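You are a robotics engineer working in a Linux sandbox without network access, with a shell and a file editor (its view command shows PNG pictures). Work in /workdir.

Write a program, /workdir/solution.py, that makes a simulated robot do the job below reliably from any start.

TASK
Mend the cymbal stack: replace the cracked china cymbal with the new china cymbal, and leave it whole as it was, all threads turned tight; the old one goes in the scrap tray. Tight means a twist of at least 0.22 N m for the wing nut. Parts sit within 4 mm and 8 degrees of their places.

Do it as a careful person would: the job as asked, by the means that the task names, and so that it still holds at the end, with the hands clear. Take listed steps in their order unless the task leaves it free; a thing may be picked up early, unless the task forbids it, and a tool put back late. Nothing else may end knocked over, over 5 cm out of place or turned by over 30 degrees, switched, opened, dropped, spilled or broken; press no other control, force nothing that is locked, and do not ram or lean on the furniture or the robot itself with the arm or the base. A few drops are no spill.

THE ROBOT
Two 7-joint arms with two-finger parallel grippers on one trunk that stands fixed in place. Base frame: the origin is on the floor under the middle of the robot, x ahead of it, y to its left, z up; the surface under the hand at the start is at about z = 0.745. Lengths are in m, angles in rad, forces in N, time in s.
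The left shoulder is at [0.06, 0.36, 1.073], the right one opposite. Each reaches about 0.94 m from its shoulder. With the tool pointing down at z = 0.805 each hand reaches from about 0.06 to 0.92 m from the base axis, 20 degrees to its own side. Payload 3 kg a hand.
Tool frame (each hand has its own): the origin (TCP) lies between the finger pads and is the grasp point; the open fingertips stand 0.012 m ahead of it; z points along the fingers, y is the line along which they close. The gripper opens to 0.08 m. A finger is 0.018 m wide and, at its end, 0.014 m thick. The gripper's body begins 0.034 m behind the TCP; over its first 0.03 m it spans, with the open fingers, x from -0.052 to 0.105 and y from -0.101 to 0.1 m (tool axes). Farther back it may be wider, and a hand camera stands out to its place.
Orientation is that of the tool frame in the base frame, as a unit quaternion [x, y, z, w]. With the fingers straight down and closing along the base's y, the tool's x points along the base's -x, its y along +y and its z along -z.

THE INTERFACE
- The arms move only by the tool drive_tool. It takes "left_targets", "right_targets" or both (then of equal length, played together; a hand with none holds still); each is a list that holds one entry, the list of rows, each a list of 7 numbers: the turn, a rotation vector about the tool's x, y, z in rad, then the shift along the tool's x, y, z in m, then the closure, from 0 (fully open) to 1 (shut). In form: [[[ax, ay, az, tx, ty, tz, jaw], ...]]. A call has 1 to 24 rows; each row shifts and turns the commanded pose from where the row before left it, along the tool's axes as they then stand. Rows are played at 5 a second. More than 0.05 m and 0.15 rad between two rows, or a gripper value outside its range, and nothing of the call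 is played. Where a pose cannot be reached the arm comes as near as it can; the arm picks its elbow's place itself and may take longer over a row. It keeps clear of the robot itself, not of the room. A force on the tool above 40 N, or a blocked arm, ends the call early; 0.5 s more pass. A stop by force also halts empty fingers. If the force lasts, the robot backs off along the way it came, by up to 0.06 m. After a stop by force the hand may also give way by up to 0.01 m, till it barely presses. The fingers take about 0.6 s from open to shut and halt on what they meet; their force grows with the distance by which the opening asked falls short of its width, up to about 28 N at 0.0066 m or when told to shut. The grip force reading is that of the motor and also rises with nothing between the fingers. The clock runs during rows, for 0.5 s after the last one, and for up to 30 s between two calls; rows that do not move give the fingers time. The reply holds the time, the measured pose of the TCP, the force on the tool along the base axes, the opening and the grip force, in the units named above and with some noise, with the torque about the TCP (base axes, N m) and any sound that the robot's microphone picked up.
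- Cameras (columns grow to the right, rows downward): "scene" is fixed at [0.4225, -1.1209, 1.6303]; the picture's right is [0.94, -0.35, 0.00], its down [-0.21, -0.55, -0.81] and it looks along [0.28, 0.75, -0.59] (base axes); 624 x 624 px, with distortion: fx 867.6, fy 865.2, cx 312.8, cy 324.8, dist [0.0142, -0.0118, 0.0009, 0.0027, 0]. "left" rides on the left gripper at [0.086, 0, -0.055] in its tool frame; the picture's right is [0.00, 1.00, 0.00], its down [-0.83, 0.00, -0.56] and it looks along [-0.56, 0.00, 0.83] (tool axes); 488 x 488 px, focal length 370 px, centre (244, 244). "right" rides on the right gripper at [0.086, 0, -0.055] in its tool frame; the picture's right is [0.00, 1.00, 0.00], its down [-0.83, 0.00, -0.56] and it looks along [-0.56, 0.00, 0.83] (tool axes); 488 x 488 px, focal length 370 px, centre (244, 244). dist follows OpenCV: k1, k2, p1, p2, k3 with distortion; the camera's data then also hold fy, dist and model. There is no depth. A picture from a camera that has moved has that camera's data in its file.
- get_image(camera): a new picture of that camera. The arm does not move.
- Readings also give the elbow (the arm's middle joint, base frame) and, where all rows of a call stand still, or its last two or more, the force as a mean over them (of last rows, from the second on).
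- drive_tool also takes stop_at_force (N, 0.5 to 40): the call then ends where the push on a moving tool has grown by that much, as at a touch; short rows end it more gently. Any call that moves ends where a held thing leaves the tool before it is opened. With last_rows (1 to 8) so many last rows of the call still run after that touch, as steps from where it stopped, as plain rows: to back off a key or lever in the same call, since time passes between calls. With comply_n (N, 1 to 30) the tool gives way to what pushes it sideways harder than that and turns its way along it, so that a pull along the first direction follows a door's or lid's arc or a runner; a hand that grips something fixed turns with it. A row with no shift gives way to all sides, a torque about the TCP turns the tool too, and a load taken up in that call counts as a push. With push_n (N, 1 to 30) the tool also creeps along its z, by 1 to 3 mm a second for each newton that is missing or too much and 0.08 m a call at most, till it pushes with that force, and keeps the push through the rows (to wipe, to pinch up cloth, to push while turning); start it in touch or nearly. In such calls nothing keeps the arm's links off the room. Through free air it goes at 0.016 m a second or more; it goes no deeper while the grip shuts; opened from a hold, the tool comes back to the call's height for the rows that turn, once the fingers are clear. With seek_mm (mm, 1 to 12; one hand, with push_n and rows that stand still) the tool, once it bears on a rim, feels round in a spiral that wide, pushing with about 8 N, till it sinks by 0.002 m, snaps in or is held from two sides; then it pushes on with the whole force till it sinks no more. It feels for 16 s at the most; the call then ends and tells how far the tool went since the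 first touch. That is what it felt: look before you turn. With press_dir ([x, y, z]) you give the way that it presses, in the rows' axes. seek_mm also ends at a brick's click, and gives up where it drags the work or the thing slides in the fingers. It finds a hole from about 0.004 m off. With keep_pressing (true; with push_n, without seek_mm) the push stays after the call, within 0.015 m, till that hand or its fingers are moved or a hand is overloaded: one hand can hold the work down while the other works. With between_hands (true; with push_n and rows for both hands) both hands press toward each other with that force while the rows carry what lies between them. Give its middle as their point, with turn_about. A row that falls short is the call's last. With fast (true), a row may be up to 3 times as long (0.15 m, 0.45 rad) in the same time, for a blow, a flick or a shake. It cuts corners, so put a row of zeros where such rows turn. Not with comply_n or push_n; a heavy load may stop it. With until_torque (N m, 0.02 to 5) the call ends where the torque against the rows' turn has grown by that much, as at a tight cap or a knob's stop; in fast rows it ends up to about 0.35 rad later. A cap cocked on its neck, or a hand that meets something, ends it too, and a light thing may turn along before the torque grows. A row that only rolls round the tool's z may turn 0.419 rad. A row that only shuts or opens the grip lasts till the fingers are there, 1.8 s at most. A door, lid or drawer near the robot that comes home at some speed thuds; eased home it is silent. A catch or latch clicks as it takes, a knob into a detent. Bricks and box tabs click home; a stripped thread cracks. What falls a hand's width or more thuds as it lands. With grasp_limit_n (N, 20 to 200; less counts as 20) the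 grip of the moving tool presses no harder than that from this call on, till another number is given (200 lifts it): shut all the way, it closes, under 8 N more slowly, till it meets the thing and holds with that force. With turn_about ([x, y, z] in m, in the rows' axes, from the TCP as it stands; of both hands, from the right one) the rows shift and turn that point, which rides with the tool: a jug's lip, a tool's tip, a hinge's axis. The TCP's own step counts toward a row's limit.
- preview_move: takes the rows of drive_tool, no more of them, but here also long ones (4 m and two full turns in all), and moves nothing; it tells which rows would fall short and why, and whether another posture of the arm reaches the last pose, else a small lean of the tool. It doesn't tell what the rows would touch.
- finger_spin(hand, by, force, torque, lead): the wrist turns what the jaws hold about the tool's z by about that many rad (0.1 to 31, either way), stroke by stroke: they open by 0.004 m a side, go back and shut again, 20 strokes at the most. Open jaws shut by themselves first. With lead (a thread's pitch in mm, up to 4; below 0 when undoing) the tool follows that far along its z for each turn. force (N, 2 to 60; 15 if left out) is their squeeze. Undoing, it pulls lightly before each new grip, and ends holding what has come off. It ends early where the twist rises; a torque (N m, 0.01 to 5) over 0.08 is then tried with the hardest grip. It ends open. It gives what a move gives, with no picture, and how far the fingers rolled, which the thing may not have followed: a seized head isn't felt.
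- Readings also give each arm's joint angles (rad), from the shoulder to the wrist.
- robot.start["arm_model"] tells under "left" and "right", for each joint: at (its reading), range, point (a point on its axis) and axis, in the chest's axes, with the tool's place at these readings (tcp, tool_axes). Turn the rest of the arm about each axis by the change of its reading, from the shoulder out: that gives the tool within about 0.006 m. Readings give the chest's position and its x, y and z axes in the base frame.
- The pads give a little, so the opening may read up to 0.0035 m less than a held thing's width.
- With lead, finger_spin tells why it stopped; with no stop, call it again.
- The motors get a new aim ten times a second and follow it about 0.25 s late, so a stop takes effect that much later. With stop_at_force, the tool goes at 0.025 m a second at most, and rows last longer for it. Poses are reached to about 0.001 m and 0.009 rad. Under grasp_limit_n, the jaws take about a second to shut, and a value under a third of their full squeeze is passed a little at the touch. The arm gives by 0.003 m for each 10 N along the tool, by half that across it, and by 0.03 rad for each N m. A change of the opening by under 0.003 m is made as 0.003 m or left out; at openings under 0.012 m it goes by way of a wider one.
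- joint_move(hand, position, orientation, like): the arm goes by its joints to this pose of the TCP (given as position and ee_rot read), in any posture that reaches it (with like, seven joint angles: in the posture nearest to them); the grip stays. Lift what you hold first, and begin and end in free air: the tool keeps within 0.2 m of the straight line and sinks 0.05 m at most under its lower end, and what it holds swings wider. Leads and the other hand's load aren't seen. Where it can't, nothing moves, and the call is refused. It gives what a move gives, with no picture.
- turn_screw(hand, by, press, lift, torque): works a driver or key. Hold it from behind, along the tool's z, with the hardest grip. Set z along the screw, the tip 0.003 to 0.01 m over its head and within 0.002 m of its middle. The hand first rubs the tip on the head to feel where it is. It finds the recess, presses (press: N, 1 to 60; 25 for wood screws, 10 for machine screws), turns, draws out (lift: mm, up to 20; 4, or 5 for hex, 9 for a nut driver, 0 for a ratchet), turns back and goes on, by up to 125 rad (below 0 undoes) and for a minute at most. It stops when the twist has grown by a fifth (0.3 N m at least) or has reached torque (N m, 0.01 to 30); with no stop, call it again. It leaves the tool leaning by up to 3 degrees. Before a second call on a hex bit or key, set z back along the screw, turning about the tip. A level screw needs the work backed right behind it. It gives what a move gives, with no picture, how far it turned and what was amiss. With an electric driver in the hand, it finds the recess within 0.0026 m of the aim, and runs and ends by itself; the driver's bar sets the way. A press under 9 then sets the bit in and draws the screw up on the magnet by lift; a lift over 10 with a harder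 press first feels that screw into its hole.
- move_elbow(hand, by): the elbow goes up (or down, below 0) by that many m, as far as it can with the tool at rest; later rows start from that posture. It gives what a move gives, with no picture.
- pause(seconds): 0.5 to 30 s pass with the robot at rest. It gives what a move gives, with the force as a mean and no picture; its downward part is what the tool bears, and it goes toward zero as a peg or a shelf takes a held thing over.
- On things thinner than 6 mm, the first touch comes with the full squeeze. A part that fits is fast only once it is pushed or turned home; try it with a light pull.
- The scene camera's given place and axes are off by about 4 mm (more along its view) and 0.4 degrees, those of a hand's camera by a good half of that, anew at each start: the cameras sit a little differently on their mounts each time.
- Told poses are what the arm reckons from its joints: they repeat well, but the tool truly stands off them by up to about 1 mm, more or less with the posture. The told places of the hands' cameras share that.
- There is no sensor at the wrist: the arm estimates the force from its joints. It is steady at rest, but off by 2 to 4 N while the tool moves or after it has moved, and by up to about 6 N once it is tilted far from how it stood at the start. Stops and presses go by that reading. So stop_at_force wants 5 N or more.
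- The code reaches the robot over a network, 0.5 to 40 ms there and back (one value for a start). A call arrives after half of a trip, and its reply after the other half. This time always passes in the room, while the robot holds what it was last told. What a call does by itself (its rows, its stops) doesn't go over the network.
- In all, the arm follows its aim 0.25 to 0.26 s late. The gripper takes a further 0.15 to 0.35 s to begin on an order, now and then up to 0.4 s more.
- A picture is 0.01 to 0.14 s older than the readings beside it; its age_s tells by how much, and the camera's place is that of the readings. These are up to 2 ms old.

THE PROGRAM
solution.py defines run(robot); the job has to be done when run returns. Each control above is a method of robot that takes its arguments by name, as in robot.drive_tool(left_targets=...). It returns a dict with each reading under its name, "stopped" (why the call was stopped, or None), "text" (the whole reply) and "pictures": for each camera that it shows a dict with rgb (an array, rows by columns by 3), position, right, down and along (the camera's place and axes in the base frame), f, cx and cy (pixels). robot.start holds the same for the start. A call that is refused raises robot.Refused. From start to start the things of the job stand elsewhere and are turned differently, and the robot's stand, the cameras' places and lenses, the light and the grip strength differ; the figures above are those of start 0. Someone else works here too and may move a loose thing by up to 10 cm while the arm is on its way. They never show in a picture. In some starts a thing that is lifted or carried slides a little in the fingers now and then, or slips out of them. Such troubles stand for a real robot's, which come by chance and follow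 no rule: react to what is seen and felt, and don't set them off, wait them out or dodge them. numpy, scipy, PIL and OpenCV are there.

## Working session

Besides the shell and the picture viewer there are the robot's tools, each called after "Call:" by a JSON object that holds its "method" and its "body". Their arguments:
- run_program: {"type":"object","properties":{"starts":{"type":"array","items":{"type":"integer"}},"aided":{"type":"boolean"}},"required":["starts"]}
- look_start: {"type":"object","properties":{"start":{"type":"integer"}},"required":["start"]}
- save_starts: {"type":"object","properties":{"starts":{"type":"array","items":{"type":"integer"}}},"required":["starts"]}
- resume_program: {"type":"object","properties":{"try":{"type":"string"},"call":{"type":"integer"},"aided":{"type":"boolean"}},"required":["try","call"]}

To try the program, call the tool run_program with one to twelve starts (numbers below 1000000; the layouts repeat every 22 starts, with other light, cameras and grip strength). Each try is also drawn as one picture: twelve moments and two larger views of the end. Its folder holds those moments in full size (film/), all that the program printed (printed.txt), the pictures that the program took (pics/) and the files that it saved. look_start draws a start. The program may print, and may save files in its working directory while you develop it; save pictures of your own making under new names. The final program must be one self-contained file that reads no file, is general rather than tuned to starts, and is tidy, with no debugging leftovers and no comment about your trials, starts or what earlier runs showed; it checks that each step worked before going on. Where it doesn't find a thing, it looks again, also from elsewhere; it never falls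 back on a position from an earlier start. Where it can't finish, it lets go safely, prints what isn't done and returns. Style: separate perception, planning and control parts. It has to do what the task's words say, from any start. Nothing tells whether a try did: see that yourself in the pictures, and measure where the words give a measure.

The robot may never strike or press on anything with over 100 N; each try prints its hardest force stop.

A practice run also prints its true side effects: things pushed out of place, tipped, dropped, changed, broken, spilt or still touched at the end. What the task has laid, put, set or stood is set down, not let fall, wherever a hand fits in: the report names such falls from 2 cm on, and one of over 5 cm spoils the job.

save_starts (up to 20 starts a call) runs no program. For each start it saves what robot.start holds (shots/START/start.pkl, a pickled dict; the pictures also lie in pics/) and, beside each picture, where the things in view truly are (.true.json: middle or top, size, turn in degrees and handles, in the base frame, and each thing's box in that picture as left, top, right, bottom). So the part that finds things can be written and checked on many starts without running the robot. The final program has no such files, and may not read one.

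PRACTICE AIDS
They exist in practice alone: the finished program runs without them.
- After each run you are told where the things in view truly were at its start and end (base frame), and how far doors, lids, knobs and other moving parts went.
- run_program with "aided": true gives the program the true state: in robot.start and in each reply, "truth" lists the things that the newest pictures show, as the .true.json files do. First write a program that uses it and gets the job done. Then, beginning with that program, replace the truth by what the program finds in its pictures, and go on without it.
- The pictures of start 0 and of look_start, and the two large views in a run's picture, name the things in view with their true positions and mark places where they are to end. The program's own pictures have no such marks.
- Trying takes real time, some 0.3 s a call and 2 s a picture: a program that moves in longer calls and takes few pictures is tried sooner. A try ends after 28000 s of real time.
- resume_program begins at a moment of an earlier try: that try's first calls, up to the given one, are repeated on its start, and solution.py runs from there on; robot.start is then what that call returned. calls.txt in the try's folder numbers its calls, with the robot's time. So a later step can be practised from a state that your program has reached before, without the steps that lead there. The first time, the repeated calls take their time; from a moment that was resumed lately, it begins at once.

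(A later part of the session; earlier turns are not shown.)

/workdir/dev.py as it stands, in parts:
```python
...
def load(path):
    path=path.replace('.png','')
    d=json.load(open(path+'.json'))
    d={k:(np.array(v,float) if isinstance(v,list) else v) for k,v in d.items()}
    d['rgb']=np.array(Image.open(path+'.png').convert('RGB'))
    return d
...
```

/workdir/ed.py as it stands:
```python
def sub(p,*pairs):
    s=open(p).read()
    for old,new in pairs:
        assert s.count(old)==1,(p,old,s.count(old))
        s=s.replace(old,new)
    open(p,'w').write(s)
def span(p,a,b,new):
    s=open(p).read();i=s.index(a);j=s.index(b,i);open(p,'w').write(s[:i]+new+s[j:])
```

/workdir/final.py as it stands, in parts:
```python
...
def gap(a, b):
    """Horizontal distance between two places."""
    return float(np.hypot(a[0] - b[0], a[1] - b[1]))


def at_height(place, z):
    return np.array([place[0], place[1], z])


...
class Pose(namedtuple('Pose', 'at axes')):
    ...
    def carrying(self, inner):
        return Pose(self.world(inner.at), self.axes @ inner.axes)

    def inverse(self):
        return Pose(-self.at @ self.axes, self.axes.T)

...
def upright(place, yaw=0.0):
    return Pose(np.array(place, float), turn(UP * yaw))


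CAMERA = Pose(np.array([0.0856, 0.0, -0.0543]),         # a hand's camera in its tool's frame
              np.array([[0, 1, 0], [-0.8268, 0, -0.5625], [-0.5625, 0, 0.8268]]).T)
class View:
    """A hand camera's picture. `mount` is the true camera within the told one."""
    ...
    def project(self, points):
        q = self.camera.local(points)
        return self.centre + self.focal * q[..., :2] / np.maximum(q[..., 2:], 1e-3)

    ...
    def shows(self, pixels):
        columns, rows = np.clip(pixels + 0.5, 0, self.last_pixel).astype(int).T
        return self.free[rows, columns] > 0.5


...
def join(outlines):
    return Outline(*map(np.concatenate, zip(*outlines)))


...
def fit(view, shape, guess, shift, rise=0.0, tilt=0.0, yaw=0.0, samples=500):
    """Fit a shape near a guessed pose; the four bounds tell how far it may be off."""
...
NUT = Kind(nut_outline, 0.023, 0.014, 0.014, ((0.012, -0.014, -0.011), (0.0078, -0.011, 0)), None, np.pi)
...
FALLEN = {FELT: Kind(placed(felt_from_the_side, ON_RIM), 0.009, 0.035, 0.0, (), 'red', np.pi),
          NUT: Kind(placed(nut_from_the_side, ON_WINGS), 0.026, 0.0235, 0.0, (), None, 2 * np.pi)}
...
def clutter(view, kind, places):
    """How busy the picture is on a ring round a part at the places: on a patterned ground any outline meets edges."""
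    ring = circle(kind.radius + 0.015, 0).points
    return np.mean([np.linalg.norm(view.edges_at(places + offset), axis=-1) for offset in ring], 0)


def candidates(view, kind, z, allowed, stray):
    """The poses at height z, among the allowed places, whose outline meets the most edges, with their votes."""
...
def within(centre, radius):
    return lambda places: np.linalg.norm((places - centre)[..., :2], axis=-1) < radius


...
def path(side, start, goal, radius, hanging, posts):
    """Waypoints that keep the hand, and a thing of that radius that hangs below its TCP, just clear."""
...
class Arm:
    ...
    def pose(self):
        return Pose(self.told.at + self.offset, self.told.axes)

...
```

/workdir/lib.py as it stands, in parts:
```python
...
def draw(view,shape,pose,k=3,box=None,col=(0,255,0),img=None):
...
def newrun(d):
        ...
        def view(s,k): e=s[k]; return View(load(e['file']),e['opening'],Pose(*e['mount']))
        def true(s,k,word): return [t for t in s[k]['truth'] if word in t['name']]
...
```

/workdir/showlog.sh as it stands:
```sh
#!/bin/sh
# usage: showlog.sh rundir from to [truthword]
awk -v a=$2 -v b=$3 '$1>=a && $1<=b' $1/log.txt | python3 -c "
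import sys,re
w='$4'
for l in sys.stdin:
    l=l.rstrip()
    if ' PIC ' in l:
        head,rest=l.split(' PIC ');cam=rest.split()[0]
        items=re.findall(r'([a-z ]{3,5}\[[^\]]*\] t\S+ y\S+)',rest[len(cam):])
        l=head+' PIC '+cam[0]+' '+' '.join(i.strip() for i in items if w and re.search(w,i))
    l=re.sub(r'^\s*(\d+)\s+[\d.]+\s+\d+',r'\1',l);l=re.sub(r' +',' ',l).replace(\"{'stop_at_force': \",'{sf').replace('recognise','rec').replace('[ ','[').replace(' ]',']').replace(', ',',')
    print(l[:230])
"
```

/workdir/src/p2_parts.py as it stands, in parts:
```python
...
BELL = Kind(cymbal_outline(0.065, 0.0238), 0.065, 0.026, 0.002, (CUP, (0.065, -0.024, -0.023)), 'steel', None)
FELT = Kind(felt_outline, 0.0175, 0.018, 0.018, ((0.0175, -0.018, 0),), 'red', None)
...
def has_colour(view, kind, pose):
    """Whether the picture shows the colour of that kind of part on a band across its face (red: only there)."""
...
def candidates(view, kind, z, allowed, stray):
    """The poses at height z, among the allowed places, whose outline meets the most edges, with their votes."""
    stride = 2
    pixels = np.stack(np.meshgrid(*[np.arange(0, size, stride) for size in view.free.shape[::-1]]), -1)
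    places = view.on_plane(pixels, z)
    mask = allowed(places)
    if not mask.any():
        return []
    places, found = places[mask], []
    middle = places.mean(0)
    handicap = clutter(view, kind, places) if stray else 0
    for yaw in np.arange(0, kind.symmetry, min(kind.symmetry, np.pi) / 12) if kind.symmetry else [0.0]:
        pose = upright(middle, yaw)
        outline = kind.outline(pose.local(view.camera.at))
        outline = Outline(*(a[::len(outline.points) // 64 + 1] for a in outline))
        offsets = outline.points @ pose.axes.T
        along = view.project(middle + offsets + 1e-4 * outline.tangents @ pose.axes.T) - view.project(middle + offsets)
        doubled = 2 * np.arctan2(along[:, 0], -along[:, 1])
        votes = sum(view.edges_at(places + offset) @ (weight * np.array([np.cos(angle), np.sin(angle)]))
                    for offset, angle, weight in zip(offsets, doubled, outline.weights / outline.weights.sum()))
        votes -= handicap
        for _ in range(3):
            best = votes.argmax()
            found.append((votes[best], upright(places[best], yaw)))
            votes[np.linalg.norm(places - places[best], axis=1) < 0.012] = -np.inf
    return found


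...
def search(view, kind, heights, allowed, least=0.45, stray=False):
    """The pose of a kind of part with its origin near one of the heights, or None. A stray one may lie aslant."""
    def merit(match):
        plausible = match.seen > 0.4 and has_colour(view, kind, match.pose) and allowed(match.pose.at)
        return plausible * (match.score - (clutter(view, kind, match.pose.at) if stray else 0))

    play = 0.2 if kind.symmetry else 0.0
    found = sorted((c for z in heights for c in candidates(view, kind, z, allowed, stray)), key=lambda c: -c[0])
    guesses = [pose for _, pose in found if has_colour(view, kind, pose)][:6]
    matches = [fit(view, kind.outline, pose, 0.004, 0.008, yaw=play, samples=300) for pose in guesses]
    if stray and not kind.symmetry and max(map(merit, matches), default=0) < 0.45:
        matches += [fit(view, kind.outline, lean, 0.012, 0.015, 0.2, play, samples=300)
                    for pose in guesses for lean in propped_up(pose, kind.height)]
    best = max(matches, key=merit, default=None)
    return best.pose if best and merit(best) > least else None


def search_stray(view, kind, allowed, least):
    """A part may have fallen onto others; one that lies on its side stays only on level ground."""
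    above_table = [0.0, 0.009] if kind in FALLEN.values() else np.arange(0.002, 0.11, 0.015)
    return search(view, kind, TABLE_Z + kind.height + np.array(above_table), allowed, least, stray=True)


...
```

Call:
{"method": "resume_program", "body": {"try": "036_start64", "call": 443, "aided": true}}

```text
start 64: the program ran to its end; ended at 1009 s after 219 calls; force stops 0; side effects: none; picture: runs/041_start64/film.png
truly, at the start (base frame, m): cymbal felt middle [0.785, 0.195, 0.845], turned -90.0 degrees; new china cymbal middle [0.81, -0.05, 0.796], turned -90.0 degrees; small bell cymbal middle [0.785, 0.195, 0.823], turned -90.0 degrees; wing nut middle [0.785, 0.195, 0.865], turned -90.0 degrees; cracked china cymbal middle [0.785, 0.195, 0.801], turned -90.0 degrees; scrap top [0.865, -0.277, 0.758], turned -90.0 degrees; scrap tray middle [0.865, -0.277, 0.766], turned -90.0 degrees; cymbal kit board middle [0.85, -0.05, 0.783], turned -90.0 degrees; table cymbal stand middle [0.785, 0.195, 0.81], turned -90.0 degrees
truly, at the end (base frame, m): cymbal felt middle [0.783, 0.195, 0.844], turned -98.0 degrees; new china cymbal middle [0.783, 0.195, 0.8], turned -91.0 degrees; small bell cymbal middle [0.783, 0.196, 0.822], turned -79.0 degrees; wing nut middle [0.784, 0.195, 0.864], turned 152.0 degrees; cracked china cymbal middle [0.865, -0.278, 0.773], turned -141.0 degrees; scrap top [0.865, -0.277, 0.758], turned -90.0 degrees; table cymbal stand middle [0.784, 0.195, 0.81], turned -91.0 degrees; scrap tray middle [0.865, -0.277, 0.766], turned -90.0 degrees; yellow band t-shirt middle [0.962, 0.458, 0.78], its own corners (two of the hem, then the upper outer ends) [[1.004, 0.484, 0.746], [0.965, 0.447, 0.746],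 [0.849, 0.485, 0.746], [0.932, 0.494, 0.746]], the middle of its top edge [0.93, 0.479, 0.803], 16% lying open
step -> None
calls 219 sim 1009.5 real 1483 33:wing nut lay on its side | 47:grip on wing nut is not as wide as it should be | twist 0.50 after 14 deg | twist 0.49 after 12 deg
```

```bash
cd /workdir; ./showlog.sh runs/041_start64 0 75 wing | cut -c1-170
```

```text
1 l 1 [782.1 214. 914.7] y-0.00 F [0.9,0.3,0.2] Mz -0.18 j [0.286,1.058] w 0.08 0.0
2 PIC l wing [725,383,753] t111 y-171.0
3 PIC r wing [725,383,753] t111 y-171.0
3 >> put_on_nut
3 >> fetch wing nut
3 >> sight_stack
4 l 24 [780.7 198.4 915.] y-2.79 F [-0.9,3.6,0.8] Mz -0.19 j [-0.236,0.227] w 0.08 0.0
5 l 7 [780.4 194.8 915.7] y-3.36 F [0.8,2.1,1.8] Mz -0.08 j [-0.49,0.093] w 0.08 0.0
6 PIC l wing [725,383,753] t111 y-171.0
6 fit rec_rod [783.6 194.7 866.] d [-0.4 0.7 0.] tilt 0.0 yaw 0 score 0.55 seen 0.99
6 fit rec_rod [783.6 193.9 866.] d [0. -0.8 0.] tilt 0.0 yaw 0 score 0.57 seen 1.00
6 >> locate wing nut
7 l 4 [755.4 221.1 915.4] y-3.34 F [-0.2,3.5,1.6] Mz -0.42 j [-0.525,0.017] w 0.08 0.2
8 PIC l wing [725,383,753] t111 y-171.0
8 fit rec [777. 217.5 759.1] d [-5.1 3.5 0.1] tilt 0.0 yaw 7 score 0.29 seen 1.00 tier 0 NONE
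9 l 6 [743. 221.4 1044.5] y-3.34 F [-0.6,2.1,2.6] Mz -0.04 j [-0.304,0.253] w 0.08 0.1
10 PIC l wing [725,383,753] t111 y-171.0
10 search 0.026 None
10 search 0.023 None
11 l 3 [741.1 210. 1045.3] y-3.36 F [1.6,2.9,2.3] Mz -0.08 j [-0.318,0.264] w 0.08 0.1
12 PIC l wing [725,383,753] t111 y-171.0
12 search 0.026 None
12 search 0.023 None
13 l 7 [582.4 211.9 1044.7] y-3.41 F [0.8,3.1,3.2] Mz -0.16 j [0.307,0.117] w 0.08 0.1
14 PIC l wing [725,383,753] t111 y-171.0
14 search 0.026 None
14 search 0.023 None
15 l 10 [721. 444.5 1044.5] y-3.02 F [-0.1,2.4,0.8] Mz -0.07 j [-0.159,0.215] w 0.08 0.0
16 PIC l wing [725,383,753] t111 y-171.0
16 search 0.026 None
16 search 0.023 (array([561.2,211.7,759.6]),101,0)
17 l 12 [558.1 212.8 840.3] y-3.43 F [-0.7,4.3,1.9] Mz -0.15 j [-0.136,-0.499] w 0.08 0.1
18 PIC l wing [725,383,753] t111 y-171.0
18 search 0.026 None
18 fit rec [553.2 208.2 760.3] d [-8. -3.5 0.8] tilt 0.0 yaw 90 score 0.29 seen 1.00 tier 0 NONE
19 l 12 [686.2 0.9 1044.8] y-3.66 F [-1.2,2.1,1.9] Mz 0.01 j [-0.106,0.276] w 0.08 0.1
20 PIC l wing [725,383,753] t111 y-171.0
20 search 0.026 None
20 search 0.023 None
21 l 7 [528.4 6. 1045.3] y-3.80 F [-1.7,3.3,2.2] Mz 0.03 j [0.063,0.143] w 0.08 0.0
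22 PIC l wing [725,383,753] t111 y-171.0
22 search 0.026 None
22 search 0.023 None
23 l 15 [520.7 444. 1045.2] y-2.96 F [-0.3,2.5,2.4] Mz -0.28 j [-0.072,0.108] w 0.08 0.1
24 PIC l wing [725,383,753] t111 y-171.0
24 search 0.026 (array([718.5,389.1,771.8]),-81,0)
25 l 10 [714. 389.5 851.4] y-3.09 F [-1.0,1.1,0.9] Mz 0.0 j [-0.379,-0.213] w 0.08 0.0
26 PIC l wing [725,383,753] t111 y-171.0
26 search 0.026 (array([721.9,387.9,764.5]),-80,0)
26 >> roll_nut_upright wing nut
27 l 1 [713.9 389.7 851.3] y-3.09 F [-0.9,1.0,1.0] Mz 0.0 j [-0.379,-0.213] w 0.0 29.4
28 l 24 [722.1 383.4 821.] y-0.30 F [0.0,0.8,-0.4] Mz -0.12 j [0.454,0.623] w 0.0 28.7
29 l 6 [723. 382.2 816.1] y0.16 F [0.4,1.2,0.4] Mz -0.04 j [0.503,0.761] w 0.0 28.8
30 l 24 [723.9 383.2 779.1] y0.16 F [1.6,1.3,1.6] Mz 0.13 j [0.525,0.726] w 0.0 28.8 {sf5} ['stopped in row 21 (left hand): the force on the tool changed by as much as wa
31 l 6 [723.7 382.7 779.1] y0.16 F [-0.1,-0.7,3.7] Mz -0.06 j [0.524,0.724] w 0.0 29.1 {sf5} ['stopped in row 3 (left hand): the force on the tool changed by as much as w
32 l 13 [718. 415.7 777.2] y0.17 F [0.6,1.6,3.1] Mz -0.1 j [0.525,0.712] w 0.0 28.9 {'push_n': 5}
33 l 2 [718. 414.5 806.5] y0.16 F [-0.4,1.2,-1.1] Mz -0.18 j [0.497,0.749] w 0.0 29.0
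33 !! SETBACK the wing nut lay on its side
33 >> free_hand
34 l 1 [718. 414.6 806.3] y0.17 F [0.0,-1.1,-0.1] Mz -0.15 j [0.497,0.749] w 0.06 0.1
35 l 23 [718.2 414.5 914.2] y0.17 F [-0.3,1.3,0.6] Mz -0.18 j [0.38,0.913] w 0.06 0.1 {sf12}
35 >> free_hand
35 >> put_on_nut
35 >> fetch wing nut
35 >> sight_stack
36 l 24 [767.3 239.3 914.8] y-2.66 F [-0.2,1.2,0.9] Mz -0.08 j [-0.014,0.213] w 0.06 0.0
37 l 8 [779.1 194.9 915.3] y-3.37 F [1.0,2.9,1.3] Mz -0.23 j [-0.29,0.061] w 0.06 0.0
38 PIC l wing [721,406,756] t0 y-168.0
38 fit rec_rod [783.9 194.7 866.] d [0.3 0.8 0.] tilt 0.0 yaw 0 score 0.54 seen 0.93
38 fit rec_rod [784. 194. 866.] d [0.1 -0.7 0.] tilt 0.0 yaw 0 score 0.60 seen 1.00
38 >> locate wing nut
39 l 10 [714.4 408.3 833.7] y-3.07 F [-0.2,2.2,1.8] Mz -0.18 j [-0.34,-0.241] w 0.06 0.1
40 PIC l wing [721,406,756] t0 y-168.0
40 fit rec [718.8 405.9 753.1] d [0.2 -1.7 -1.9] tilt 0.0 yaw 13 score 0.56 seen 1.00 tier 0
40 swing 0.0
40 >> reach_round wing nut
41 l 1 [714.4 408.3 833.8] y-3.07 F [-0.2,2.1,1.9] Mz -0.17 j [-0.34,-0.241] w 0.057 0.1
42 l 24 [718.7 406.5 834.3] y-0.25 F [2.7,1.0,1.1] Mz 0.0 j [0.546,0.665] w 0.057 0.1
43 l 6 [719.1 406.3 834.9] y0.22 F [0.6,0.7,-0.4] Mz -0.07 j [0.593,0.827] w 0.057 0.1
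44 l 17 [719.9 406. 756.8] y0.22 F [0.4,0.5,0.4] Mz 0.09 j [0.654,0.724] w 0.057 0.0 {sf8} ['stopped in row 17 (left hand): the force on the tool changed by as much as wa
45 PIC l wing [721,406,756] t0 y-168.0
45 fit rec [721. 407. 753.5] d [2.2 1.1 0.4] tilt 0.0 yaw 12 score 0.37 seen 1.00 tier 0
46 l 2 [721.5 407.7 757.3] y0.21 F [-0.9,0.5,-0.2] Mz 0.09 j [0.651,0.728] w 0.057 0.0
47 l 1 [721.5 407.7 757.7] y0.21 F [-0.5,1.2,0.2] Mz 0.08 j [0.649,0.728] w 0.0219 43.4
47 !! SETBACK the grip on the wing nut is not as wide as it should be
47 >> free_hand
48 l 1 [721.6 407.7 757.7] y0.21 F [-0.5,1.3,0.3] Mz 0.07 j [0.649,0.728] w 0.0598 0.0
49 l 24 [721.4 407.4 874.9] y0.21 F [-0.3,-0.2,-0.3] Mz -0.21 j [0.515,0.878] w 0.0598 0.0 {sf12}
50 l 9 [721.5 407.5 914.4] y0.21 F [0.8,2.1,-0.5] Mz -0.08 j [0.487,0.944] w 0.0598 0.1 {sf12}
50 >> free_hand
50 >> put_on_nut
50 >> fetch wing nut
50 >> sight_stack
51 l 24 [768.8 237.5 916.] y-2.65 F [-0.3,3.3,2.6] Mz -0.2 j [0.119,0.206] w 0.0598 0.1
52 l 8 [780.5 196.1 916.3] y-3.36 F [-0.2,3.8,2.0] Mz -0.1 j [-0.134,0.058] w 0.0598 0.1
53 PIC l wing [721,407,756] t0 y-168.0
53 fit rec_rod [783.7 194.9 866.] d [-0.2 0.9 0.] tilt 0.0 yaw 0 score 0.54 seen 0.93
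53 fit rec_rod [783.6 194. 866.] d [-0.1 -0.8 0.] tilt 0.0 yaw 0 score 0.57 seen 1.00
53 >> locate wing nut
54 l 10 [717.8 407.1 832.8] y-3.07 F [0.6,2.8,2.5] Mz -0.13 j [-0.197,-0.241] w 0.0598 0.0
55 PIC l wing [721,407,756] t0 y-168.0
55 fit rec [719.3 405.6 755.1] d [-1.7 -1.3 1.5] tilt 0.0 yaw 11 score 0.56 seen 1.00 tier 0
55 swing 0.0
55 >> reach_round wing nut
56 l 1 [717.8 407.1 832.7] y-3.07 F [0.5,2.8,2.5] Mz -0.13 j [-0.197,-0.241] w 0.0598 0.1
57 l 24 [718.9 406.9 832.9] y-0.27 F [0.6,0.7,-1.5] Mz 0.01 j [0.641,0.691] w 0.0598 0.1
58 l 5 [719.6 406.4 833.1] y0.19 F [0.1,0.6,-0.2] Mz 0.04 j [0.656,0.848] w 0.0598 0.1
59 l 16 [719.1 406.3 758.4] y0.19 F [0.2,1.3,-0.6] Mz -0.03 j [0.744,0.759] w 0.0598 0.1 {sf8}
60 PIC l wing [721,407,756] t0 y-168.0
60 fit rec [719.2 406.6 758.6] d [-0.1 0.9 3.5] tilt 0.0 yaw 12 score 0.56 seen 1.00 tier 0
61 l 2 [720. 407.4 762.3] y0.20 F [0.6,1.1,-1.5] Mz 0.11 j [0.74,0.766] w 0.0598 0.1 {sf8}
62 l 2 [719. 407. 762.5] y0.20 F [0.6,-0.2,-1.3] Mz 0.04 j [0.74,0.763] w 0.0598 0.1
63 l 1 [719. 407. 762.4] y0.20 F [1.3,1.2,0.7] Mz 0.19 j [0.735,0.763] w 0.0138 44.3
63 >> lift wing nut
64 l 10 [718.7 407.1 802.5] y0.20 F [1.0,-0.3,-0.1] Mz -0.13 j [0.688,0.808] w 0.0138 43.9 {sf10}
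65 PIC l wing [721,407,796] t0 y-168.0
65 fit held [719.7 406.8 798.3] d [0.8 -0. -0.4] tilt 0.7 yaw 11 score 0.58 seen 0.81 tier 0
65 >> thread_on wing nut
65 >> aim_at_rod wing nut
66 l 11 [783.3 214.8 903.] y0.01 F [-0.5,0.8,0.3] Mz -0.01 j [0.557,1.105] w 0.0138 43.8
67 PIC l wing [785,214,897] t0 y-179.0
67 fit held [785.2 214.7 898.2] d [0.8 0.3 -0.6] tilt 1.5 yaw 1 score 0.58 seen 0.81 tier 0
67 fit rec_rod [784.3 195.2 866.] d [0.6 1.2 0.] tilt 0.0 yaw 0 score 0.42 seen 0.97
67 fit rec_rod [783.6 194.9 866.] d [-0.7 -0.3 0.] tilt 0.0 yaw 0 score 0.57 seen 1.00
68 l 3 [781.7 194.3 898.] y-0.00 F [1.4,1.6,0.1] Mz -0.07 j [0.56,1.096] w 0.0138 44.0
69 l 2 [781.8 194.5 893.6] y-0.00 F [-0.3,1.5,1.2] Mz -0.18 j [0.555,1.094] w 0.0138 44.0 {sf8}
70 PIC l wing [783,194,888] t0 y-180.0
70 fit held [784.2 193.8 888.6] d [0.7 -0.3 -0.4] tilt 1.7 yaw 1 score 0.56 seen 0.80 tier 0
71 l 2 [780.8 194.1 888.4] y-0.00 F [1.9,1.0,0.1] Mz -0.02 j [0.557,1.084] w 0.0138 44.5
72 l 2 [781.2 194.3 887.6] y-0.00 F [1.6,2.5,-0.4] Mz -0.28 j [0.557,1.084] w 0.0138 44.5
73 l 5 [781.5 195.4 883.3] y-0.00 F [1.5,0.3,-1.3] Mz -0.03 j [0.559,1.077] w 0.0138 44.3 {sf6} ['stopped in row 5 (left hand): the force on the tool changed by as much a
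74 l 3 [782.1 195.5 882.7] y0.00 F [1.4,2.0,3.3] Mz -0.07 j [0.559,1.07] w 0.0138 44.1 {sf6}
75 l 3 [782.7 195.8 878.8] y0.00 F [0.7,-0.1,1.0] Mz 0.04 j [0.562,1.068] w 0.0138 44.1 {sf6} ['stopped in row 3 (left hand): the force on the tool changed by as much as 
```

```bash
cd /workdir; cat lib.py tiptest.py; ls runs/041_start64/pics | head -20
```

```text
import glob
_src=''.join(open(f).read() for f in sorted(glob.glob('/workdir/src/p[0-3]*.py')))
exec(compile(_src,'lib','exec'))
from dev import load,mont,truth
import re,json,os,time
np.set_printoptions(precision=2,suppress=True,linewidth=170)
def draw(view,shape,pose,k=3,box=None,col=(0,255,0),img=None):
    o=shape(pose.local(view.camera.at));px=view.project(pose.world(o.points));sh=view.shows(px)
    a=cv2.resize(view.rgb.astype(np.uint8),None,fx=k,fy=k,interpolation=cv2.INTER_CUBIC) if img is None else img
    for p,s in zip(px,sh):
        cv2.circle(a,tuple(int(v*16) for v in ((p+.5)*k-.5)),18,col if s else (0,0,255),-1,cv2.LINE_AA,4)
    if box is not None:
        c=view.project(pose.at) if np.isscalar(box) else np.array(box[:2]);h=box if np.isscalar(box) else box[2]
        a=cv2.getRectSubPix(a,(2*h*k,2*h*k),(float(int(c[0]*k)),float(int(c[1]*k))))
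    return a
def oldrun(d,mountpic=None):
    """pictures of an exploration run with opening and truth"""
    w={'l':0.08,'r':0.08};seq=[]
    for l in open(d+'/printed.txt'):
        m=re.match(r'([lr]) .* w ([\d.]+) ',l)
        if m: w[m[1]]=float(m[2])
        if 'TRUTH' in l: seq.append((dict(w),eval(l.split('TRUTH')[1])))
    fs=[f for f in sorted(glob.glob(d+'/pics/*.png')) if '/000_' not in f]
    assert len(fs)==len(seq),(len(fs),len(seq))
    s=int(d.split('start')[1]);M={k:find_mount(load(f'shots/{s}/pics/000_{k}'))[0] for k in ('left','right')}
    out=[]
    for f,(w,t) in zip(fs,seq):
        k='left' if 'left' in f else 'right'
        out.append((os.path.basename(f)[:-4],View(load(f),w[k[0]],M[k]),t))
    return out
def newrun(d):
    import pickle
    v=pickle.load(open(d+'/views.pkl','rb'))
    fs=sorted([f for f in glob.glob(d+'/pics/*.png') if '/000_' not in f],key=lambda f:int(os.path.basename(f).split('_')[0]))
    assert len(fs)>=len(v),(len(fs),len(v))
    class R(dict):
        def view(s,k): e=s[k]; return View(load(e['file']),e['opening'],Pose(*e['mount']))
        def true(s,k,word): return [t for t in s[k]['truth'] if word in t['name']]
    r=R(v)
    for k,f in zip(sorted(v),fs): r[k]['file']=f
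    return r
from lib import *
import sys
from multiprocessing import Pool
def job(a):
    d,k,tp=a; r=newrun(d); v=r.view(k)
    c=np.array(tp['centre']); al=within(c,0.15); out=[]
    for kind,hs in ((TIPPED_NUT,TABLE_Z+np.array([0.0235,0.033])),(NUT,TABLE_Z+np.array([0.016,0.031]))):
        p=search(v,kind,hs,al,0.0,stray=True)
        if p is None: out.append('None'); continue
        m=fit(v,kind.outline,p,0.001,0.001,0,0.05)
        out.append('off %3.0f yaw %4.0f tilt %2.0f s %.2f cl %.2f'%(gap(p.at,c)*1000,np.degrees(p.yaw),np.degrees(p.tilt),m.score,clutter(v,kind,p.at)))
    return '%s %d t%s y%s h%.2f | T %s | U %s'%(d[5:],k,tp['tilt'],tp['yaw'],v.tool.at[2]-TABLE_Z,*out)
jobs=[]
for d in ['runs/026_start39','runs/026_start44','runs/036_start64','runs/036_start68','runs/036_start65','runs/036_start67','runs/036_start69']:
    r=newrun(d); n={}
    for k in sorted(r):
        t=r.true(k,'wing')
        if not t or r[k]['side']!='left' or t[0]['centre'][2]>0.77: continue
        v=r.view(k); px=v.project(np.array(t[0]['centre']))
        if px.min()<50 or px.max()>440 or not v.shows(px[None])[0] or r[k]['opening']<0.055: continue
        key=(t[0]['tilt']>50,round(v.tool.at[2],1),tuple(np.round(t[0]['centre'],2)))
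        n[key]=n.get(key,0)+1
        if n[key]<=(6 if t[0]['tilt']>50 else 1): jobs.append((d,k,t[0]))
with Pool(2) as p:
    for s in sorted(p.map(job,jobs),key=lambda s:(' t0 ' in s,s.split()[4])): print(s)
493_left.json
493_left.png
494_right.json
494_right.png
497_left.json
497_left.png
499_left.json
499_left.png
501_left.json
501_left.png
503_left.json
503_left.png
506_left.json
506_left.png
508_left.json
508_left.png
510_left.json
510_left.png
512_left.json
512_left.png
```

```bash
cd /workdir; cat > t1.py <<'EOF'
from lib import *
r=newrun('runs/041_start64'); ims=[]
K=FALLEN[NUT]; true=upright([0.7225,0.388,0.7685],np.radians(-80))
for k in (10,12,14,16,24,26):
    v=r.view(k); m=fit(v,K.outline,true,0.004,0.008,yaw=0.2,samples=300)
    c=[c for z in (0.7685,0.7775) for c in candidates(v,K,z,within(true.at,0.3),True)]
    c.sort(key=lambda c:-c[0])
    print(k,v.project(true.at),'score %.2f seen %.2f clutter %.2f'%(m.score,m.seen,clutter(v,K,m.pose.at)),[(round(float(a),2),round(gap(p.at,true.at)*1000)) for a,p in c[:8]])
    ims.append(cv2.resize(draw(v,K.outline,m.pose,k=1,col=(0,255,0)) if False else v.rgb.astype(np.uint8),(420,420)))
from PIL import Image
Image.fromarray(np.vstack([np.hstack(ims[:3]),np.hstack(ims[3:])])).save('m1.png')
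EOF
python3 t1.py
```

```text
10 [-26.32 462.25] score 0.00 seen 0.00 clutter 0.01 [(0.16, 239), (0.15, 245), (0.15, 235), (0.15, 252), (0.15, 255), (0.14, 242), (0.14, 245), (0.14, 246)]
12 [  6.   411.97] score 0.45 seen 0.40 clutter 0.02 [(0.19, 111), (0.17, 109), (0.15, 159), (0.15, 159), (0.15, 230), (0.15, 222), (0.14, 253), (0.14, 297)]
14 [ 85.04 341.95] score 0.58 seen 0.81 clutter 0.05 [(0.13, 110), (0.13, 112), (0.13, 248), (0.13, 6), (0.13, 245), (0.12, 106), (0.12, 118), (0.12, 219)]
16 [ 77.96 343.69] score 0.56 seen 0.71 clutter 0.04 [(0.16, 154), (0.14, 151), (0.13, 251), (0.13, 32), (0.13, 29), (0.13, 110), (0.13, 8), (0.13, 9)]
24 [-112.64  451.07] score 0.00 seen 0.00 clutter 0.00 [(0.15, 209), (0.14, 131), (0.13, 124), (0.13, 214), (0.13, 194), (0.12, 280), (0.11, 279), (0.11, 127)]
26 [-177.41  366.12] score 0.00 seen 0.00 clutter 0.01 [(0.26, 224), (0.26, 225), (0.2, 237), (0.19, 240), (0.18, 230), (0.18, 226), (0.16, 248), (0.14, 213)]
```

View /workdir/m1.png

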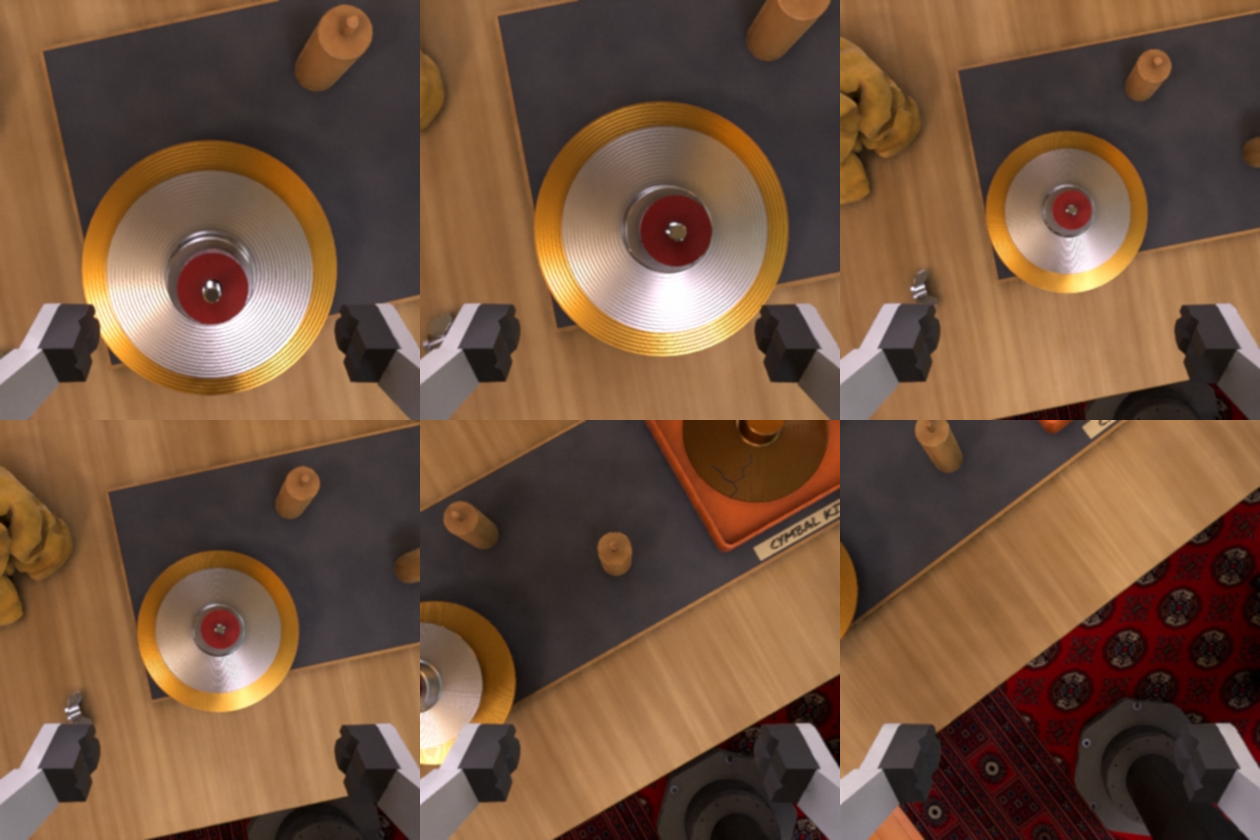

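```bash
cd /workdir; cat > t1.py <<'EOF'
from lib import *
r=newrun('runs/041_start64'); ims=[]
K=FALLEN[NUT]; true=upright([0.7225,0.388,0.7685],np.radians(-80))
ks=sorted(r)
for k in ks[2:11]:
    v=r.view(k); m=fit(v,K.outline,true,0.004,0.008,yaw=0.2,samples=300)
    t=time.time()
    c=[c for z in (0.7685,0.7775) for c in candidates(v,K,z,within([0.782,0.214,0],0.3),True)]
    c.sort(key=lambda c:-c[0]); t1=time.time()
    ms=[fit(v,K.outline,p,0.004,0.008,yaw=0.2,samples=300) for _,p in c[:24]]
    print(k,v.project(true.at).round(),'score %.2f seen %.2f clutter %.2f'%(m.score,m.seen,clutter(v,K,m.pose.at)),'%.1fs %.1fs'%(t1-t,time.time()-t1))
    print('    ',' '.join('%d:%.2f'%(gap(x.pose.at,true.at)*1000,(x.seen>.4)*(x.score-clutter(v,K,x.pose.at))) for x in ms))
EOF
python3 t1.py
```

```text
10 [-26. 462.] score 0.00 seen 0.00 clutter 0.01 5.9s 0.2s
     237:0.28 235:0.33 240:0.27 242:0.28 239:0.23 205:0.22 208:0.19 287:0.16 246:0.25 245:0.26 231:0.26 246:0.25 251:0.24 232:0.22 291:0.23 294:0.21 256:0.24 214:0.17 251:0.10 290:0.17 417:0.18 289:0.17 234:0.31 414:0.16
12 [  6. 412.] score 0.45 seen 0.40 clutter 0.02 6.0s 0.2s
     295:0.23 232:0.36 297:0.24 233:0.32 226:0.35 302:0.24 109:0.37 302:0.23 240:0.30 294:0.26 302:0.26 249:0.31 291:0.19 299:0.26 253:0.32 226:0.32 264:0.22 300:0.21 242:0.30 305:0.26 216:0.32 267:0.22 108:0.34 297:0.21
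14 [ 85. 342.] score 0.58 seen 0.81 clutter 0.05 5.5s 0.2s
     289:0.20 293:0.20 294:0.23 296:0.23 290:0.22 295:0.21 291:0.20 284:0.21 293:0.23 295:0.25 282:0.19 269:0.25 271:0.24 317:0.10 387:0.19 257:0.25 296:0.23 294:0.22 380:0.18 392:0.19 2:0.28 293:0.20 376:0.35 258:0.25
16 [ 78. 344.] score 0.56 seen 0.71 clutter 0.04 6.2s 0.3s
     291:0.19 294:0.17 289:0.21 393:0.17 398:0.18 292:0.17 293:0.21 268:0.23 279:0.21 4:0.33 295:0.18 313:0.07 320:0.08 294:0.14 282:0.18 380:0.18 269:0.22 381:0.16 284:0.18 286:0.17 289:0.19 20:0.31 286:0.08 206:0.23
18 [ 39. 202.] score 0.58 seen 1.00 clutter 0.06 4.7s 0.3s
     446:0.25 453:0.26 295:0.14 300:0.18 295:0.21 423:0.23 292:0.14 429:0.22 376:0.20 298:0.20 299:0.13 303:0.19 296:0.14 390:0.21 443:0.18 454:0.15 296:0.11 446:0.23 299:0.11 426:0.22 419:0.22 452:0.24 429:0.16 412:0.15
20 [303. 293.] score 0.46 seen 1.00 clutter 0.07 3.5s 0.2s
     238:0.19 243:0.10 174:0.16 210:0.08 215:0.09 179:0.16 236:0.16 238:0.20 243:0.20 231:0.15 194:0.15 167:0.10 190:0.16 165:0.14 195:0.12 196:0.17 1:0.39 206:0.17 174:0.17 198:0.18 284:0.20 291:0.25 236:0.23 188:0.11
22 [-221.  100.] score 0.00 seen 0.00 clutter 0.02 6.3s 0.3s
     221:0.34 220:0.35 254:0.14 220:0.32 140:0.13 121:0.18 140:0.14 289:0.23 135:0.17 321:0.24 123:0.15 124:0.22 320:0.38 320:0.25 319:0.26 160:0.16 139:0.20 333:0.27 118:0.14 142:0.24 130:0.19 160:0.17 146:0.10 325:0.24
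24 [-113.  451.] score 0.00 seen 0.00 clutter 0.00 3.2s 0.2s
     430:0.14 179:0.22 185:0.20 431:0.10 434:0.19 436:0.17 382:0.17 347:0.30 432:0.14 431:0.19 382:0.17 435:0.18 391:0.15 438:0.14 333:0.33 359:0.28 181:0.24 188:0.26 354:0.15 193:0.28 334:0.35 178:0.24 393:0.13 362:0.09
26 [-177.  366.] score 0.00 seen 0.00 clutter 0.01 2.2s 0.2s
     223:0.18 226:0.18 272:0.14 273:0.15 267:0.14 270:0.14 272:0.17 279:0.15 272:0.16 274:0.15 237:0.17 237:0.18 224:0.18 228:0.17 280:0.15 433:0.15 433:0.13 374:0.16 270:0.14 281:0.18 278:0.17 353:0.19 244:0.20 279:0.12
```

```bash
cd /workdir; cp -r src src_v6; python3 - <<'EOF'
from ed import *
sub('src/p2_parts.py',
 ("for _ in range(3):\n            best = votes.argmax()", "for _ in range(8 if stray else 3):\n            best = votes.argmax()"),
 ("if has_colour(view, kind, pose)][:6]", "if has_colour(view, kind, pose)][:300 if stray else 6]"),
 ("for pose in guesses for lean in", "for pose in guesses[:6] for lean in"))
EOF
cat > straytest.py <<'EOF'
# high views of parts that lie on the table after a drop: does the overview stage propose the right place?
import sys,glob
src=sys.argv[1]
import lib
from lib import *
exec(compile(''.join(open(f).read() for f in sorted(glob.glob(src+'/p[0-3]*.py'))),'x','exec'),lib.__dict__)
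from lib import *
from multiprocessing import Pool
import pickle
KIND={'wing':NUT,'felt':FELT,'bell':BELL}
def runs(d):
    v=pickle.load(open(d+'/views.pkl','rb'))
    fs=sorted([f for f in glob.glob(d+'/pics/*.png') if '/000_' not in f],key=lambda f:int(os.path.basename(f).split('_')[0]))
    fs=fs[len(fs)-len(v):] if int(d[5:8])>=38 else fs
    return [(k,v[k],f) for k,f in zip(sorted(v),fs)]
def job(a):
    d,k,e,f,t,word=a
    v=View(load(f),e['opening'],Pose(*e['mount'])); c=np.array(t['centre'])
    kind=KIND[word]; lying=t['tilt']>60 and kind in FALLEN
    t0=time.time()
    p=search_stray(v,FALLEN[kind] if lying else kind,within(c+[0.08,-0.06,0],0.3),0.3)
    return '%s %3d %s t%3s %s %.0fs'%(d[5:],k,word,t['tilt'],'None' if p is None else 'ok' if gap(p.at,c)<0.02 else 'WRONG %d'%(gap(p.at,c)*1000),time.time()-t0)
jobs=[]
for d in ['runs/026_start39','runs/026_start44','runs/036_start64','runs/037_start119','runs/039_start39','runs/040_start44','runs/041_start64']:
    n={}
    for k,e,f in runs(d):
        if e['side']!='left': continue
        for t in e['truth']:
            if 'wing' not in t['name'] or t['centre'][2]>0.77: continue
            v=View(load(f),e['opening'],Pose(*e['mount'])); px=v.project(np.array(t['centre']))
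            if v.tool.at[2]<1.0 or px.min()<25 or px.max()>463 or not v.shows(px[None])[0]: continue
            key=(t['tilt']>50,tuple(np.round(v.tool.at,2)))
            if key not in n: n[key]=1; jobs.append((d,k,e,f,t,'wing'))
with Pool(2) as p:
    for s in p.map(job,jobs): print(s)
EOF
nproc; python3 straytest.py src_v6 > o1.txt; python3 straytest.py src > o2.txt; paste o1.txt o2.txt | awk -F'\t' '{n=split($2,a," "); print $1 "   ->  " a[n-2], a[n-1], a[n]}'
```

```text
2
026_start39 129 wing t111 ok 6s   ->  t111 ok 9s
026_start39 133 wing t111 ok 5s   ->  t111 ok 9s
026_start39 137 wing t111 ok 4s   ->  t111 ok 7s
026_start44 123 wing t111 ok 5s   ->  t111 ok 8s
036_start64 426 wing t  0 ok 12s   ->  0 ok 16s
036_start64 454 wing t111 None 5s   ->  WRONG 20 9s
036_start64 456 wing t111 None 5s   ->  t111 ok 9s
036_start64 458 wing t111 None 3s   ->  t111 ok 7s
036_start64 460 wing t111 None 4s   ->  t111 ok 7s
036_start64 466 wing t111 ok 2s   ->  t111 ok 6s
036_start64 485 wing t111 None 5s   ->  t111 ok 9s
036_start64 487 wing t111 None 4s   ->  t111 ok 9s
036_start64 489 wing t111 None 3s   ->  t111 ok 6s
036_start64 491 wing t111 None 4s   ->  t111 ok 7s
036_start64 497 wing t111 ok 3s   ->  t111 ok 5s
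039_start39   8 wing t111 ok 5s   ->  t111 ok 9s
039_start39  39 wing t  0 ok 11s   ->  0 ok 15s
040_start44   8 wing t111 ok 5s   ->  t111 ok 8s
041_start64  10 wing t111 None 5s   ->  t111 ok 8s
041_start64  12 wing t111 ok 4s   ->  t111 ok 8s
041_start64  14 wing t111 None 3s   ->  t111 ok 6s
041_start64  16 wing t111 ok 5s   ->  WRONG 245 7s
041_start64  24 wing t111 ok 3s   ->  t111 ok 6s
```

```bash
cd /workdir; cat > closetest.py <<'EOF'
import lib
from lib import *
from multiprocessing import Pool
import pickle,random
def runs(d):
    v=pickle.load(open(d+'/views.pkl','rb'))
    fs=sorted([f for f in glob.glob(d+'/pics/*.png') if '/000_' not in f],key=lambda f:int(os.path.basename(f).split('_')[0]))
    fs=fs[len(fs)-len(v):] if int(d[5:8])>=38 else fs
    return [(k,v[k],f) for k,f in zip(sorted(v),fs)]
def best(v,kind,c):
    p=search_stray(v,kind,within(c,0.035),0.0)
    if p is None: return 0.0
    return fit(v,kind.outline,p,0.0005,0.0005,0,0.02).score-clutter(v,kind,p.at)
def job(a):
    d,k,e,f,c,label=a
    v=View(load(f),e['opening'],Pose(*e['mount']))
    kinds=[NUT] if 'wing' in label else [FELT] if 'felt' in label else [NUT,FELT]
    return label,d[5:],k,[round(float(best(v,FALLEN[kd],c)),2) for kd in kinds]
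jobs={}
for d in sorted(glob.glob('runs/02[6-9]_*')+glob.glob('runs/03[0-69]_*')+glob.glob('runs/04*')):
    if not os.path.exists(d+'/views.pkl'): continue
    try: rr=runs(d)
    except Exception: continue
    for k,e,f in rr:
        if e['side']!='left' or not e['truth'] or e['opening']<0.055: continue
        j=json.load(open(f[:-4]+'.json')); 
        pos=np.array(j['position']); al=np.array(j['along'])
        if al[2]>-0.98 or not 0.9<pos[2]<0.97: continue
        v=None; hit=False
        tool=Pose(pos,np.column_stack([j[x] for x in ('right','down','along')])).carrying(CAMERA.inverse())
        if tool.at[2]<0.82: continue
        for t in e['truth']:
            if 'centre' not in t: continue
            c=np.array(t['centre'])
            if gap(c,tool.at)<0.04: hit=hit or 'board' not in t['name']
            w='wing' if 'wing' in t['name'] else 'felt' if 'felt' in t['name'] else None
            if w and c[2]<0.78 and gap(c,tool.at)<0.025:
                jobs.setdefault(w+(' lying' if 60<t['tilt']<130 else ' upright'),[]).append((d,k,e,f,c))
        if not hit: jobs.setdefault('nothing',[]).append((d,k,e,f,at_height(tool.at,0.76)))
random.seed(0); todo=[]
for l,js in jobs.items():
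    random.shuffle(js); print(l,len(js)); todo+=[(*j,l) for j in js[:24]]
with Pool(2) as p: out=p.map(job,todo)
for l in jobs: print(l,sorted([(max(o[3]),o[1],o[2]) for o in out if o[0]==l],reverse='lying' not in l)[:8])
EOF
time python3 closetest.py
```

```text
nothing 66
wing upright 42
felt upright 96
wing lying 3
nothing [(0.41, '029_start55', 504), (0.41, '029_start55', 392), (0.39, '026_start42', 172), (0.38, '036_start65', 310), (0.36, '036_start66', 289), (0.33, '026_start39', 139), (0.28, '036_start64', 330), (0.28, '026_start39', 150)]
wing upright [(0.31, '039_start39', 43), (0.3, '026_start46', 162), (0.3, '026_start46', 151), (0.29, '036_start66', 388), (0.29, '036_start65', 427), (0.29, '026_start46', 128), (0.28, '036_start67', 469), (0.28, '028_start50', 443)]
felt upright [(0.25, '029_start55', 479), (0.25, '028_start48', 361), (0.24, '036_start65', 397), (0.24, '029_start59', 386), (0.24, '028_start47', 429), (0.23, '036_start65', 147), (0.23, '029_start61', 542), (0.23, '029_start61', 388)]
wing lying [(0.57, '041_start64', 26), (0.62, '040_start44', 10), (0.63, '039_start39', 10)]
real	1m52.551s
user	3m37.999s
sys	0m0.559s
```

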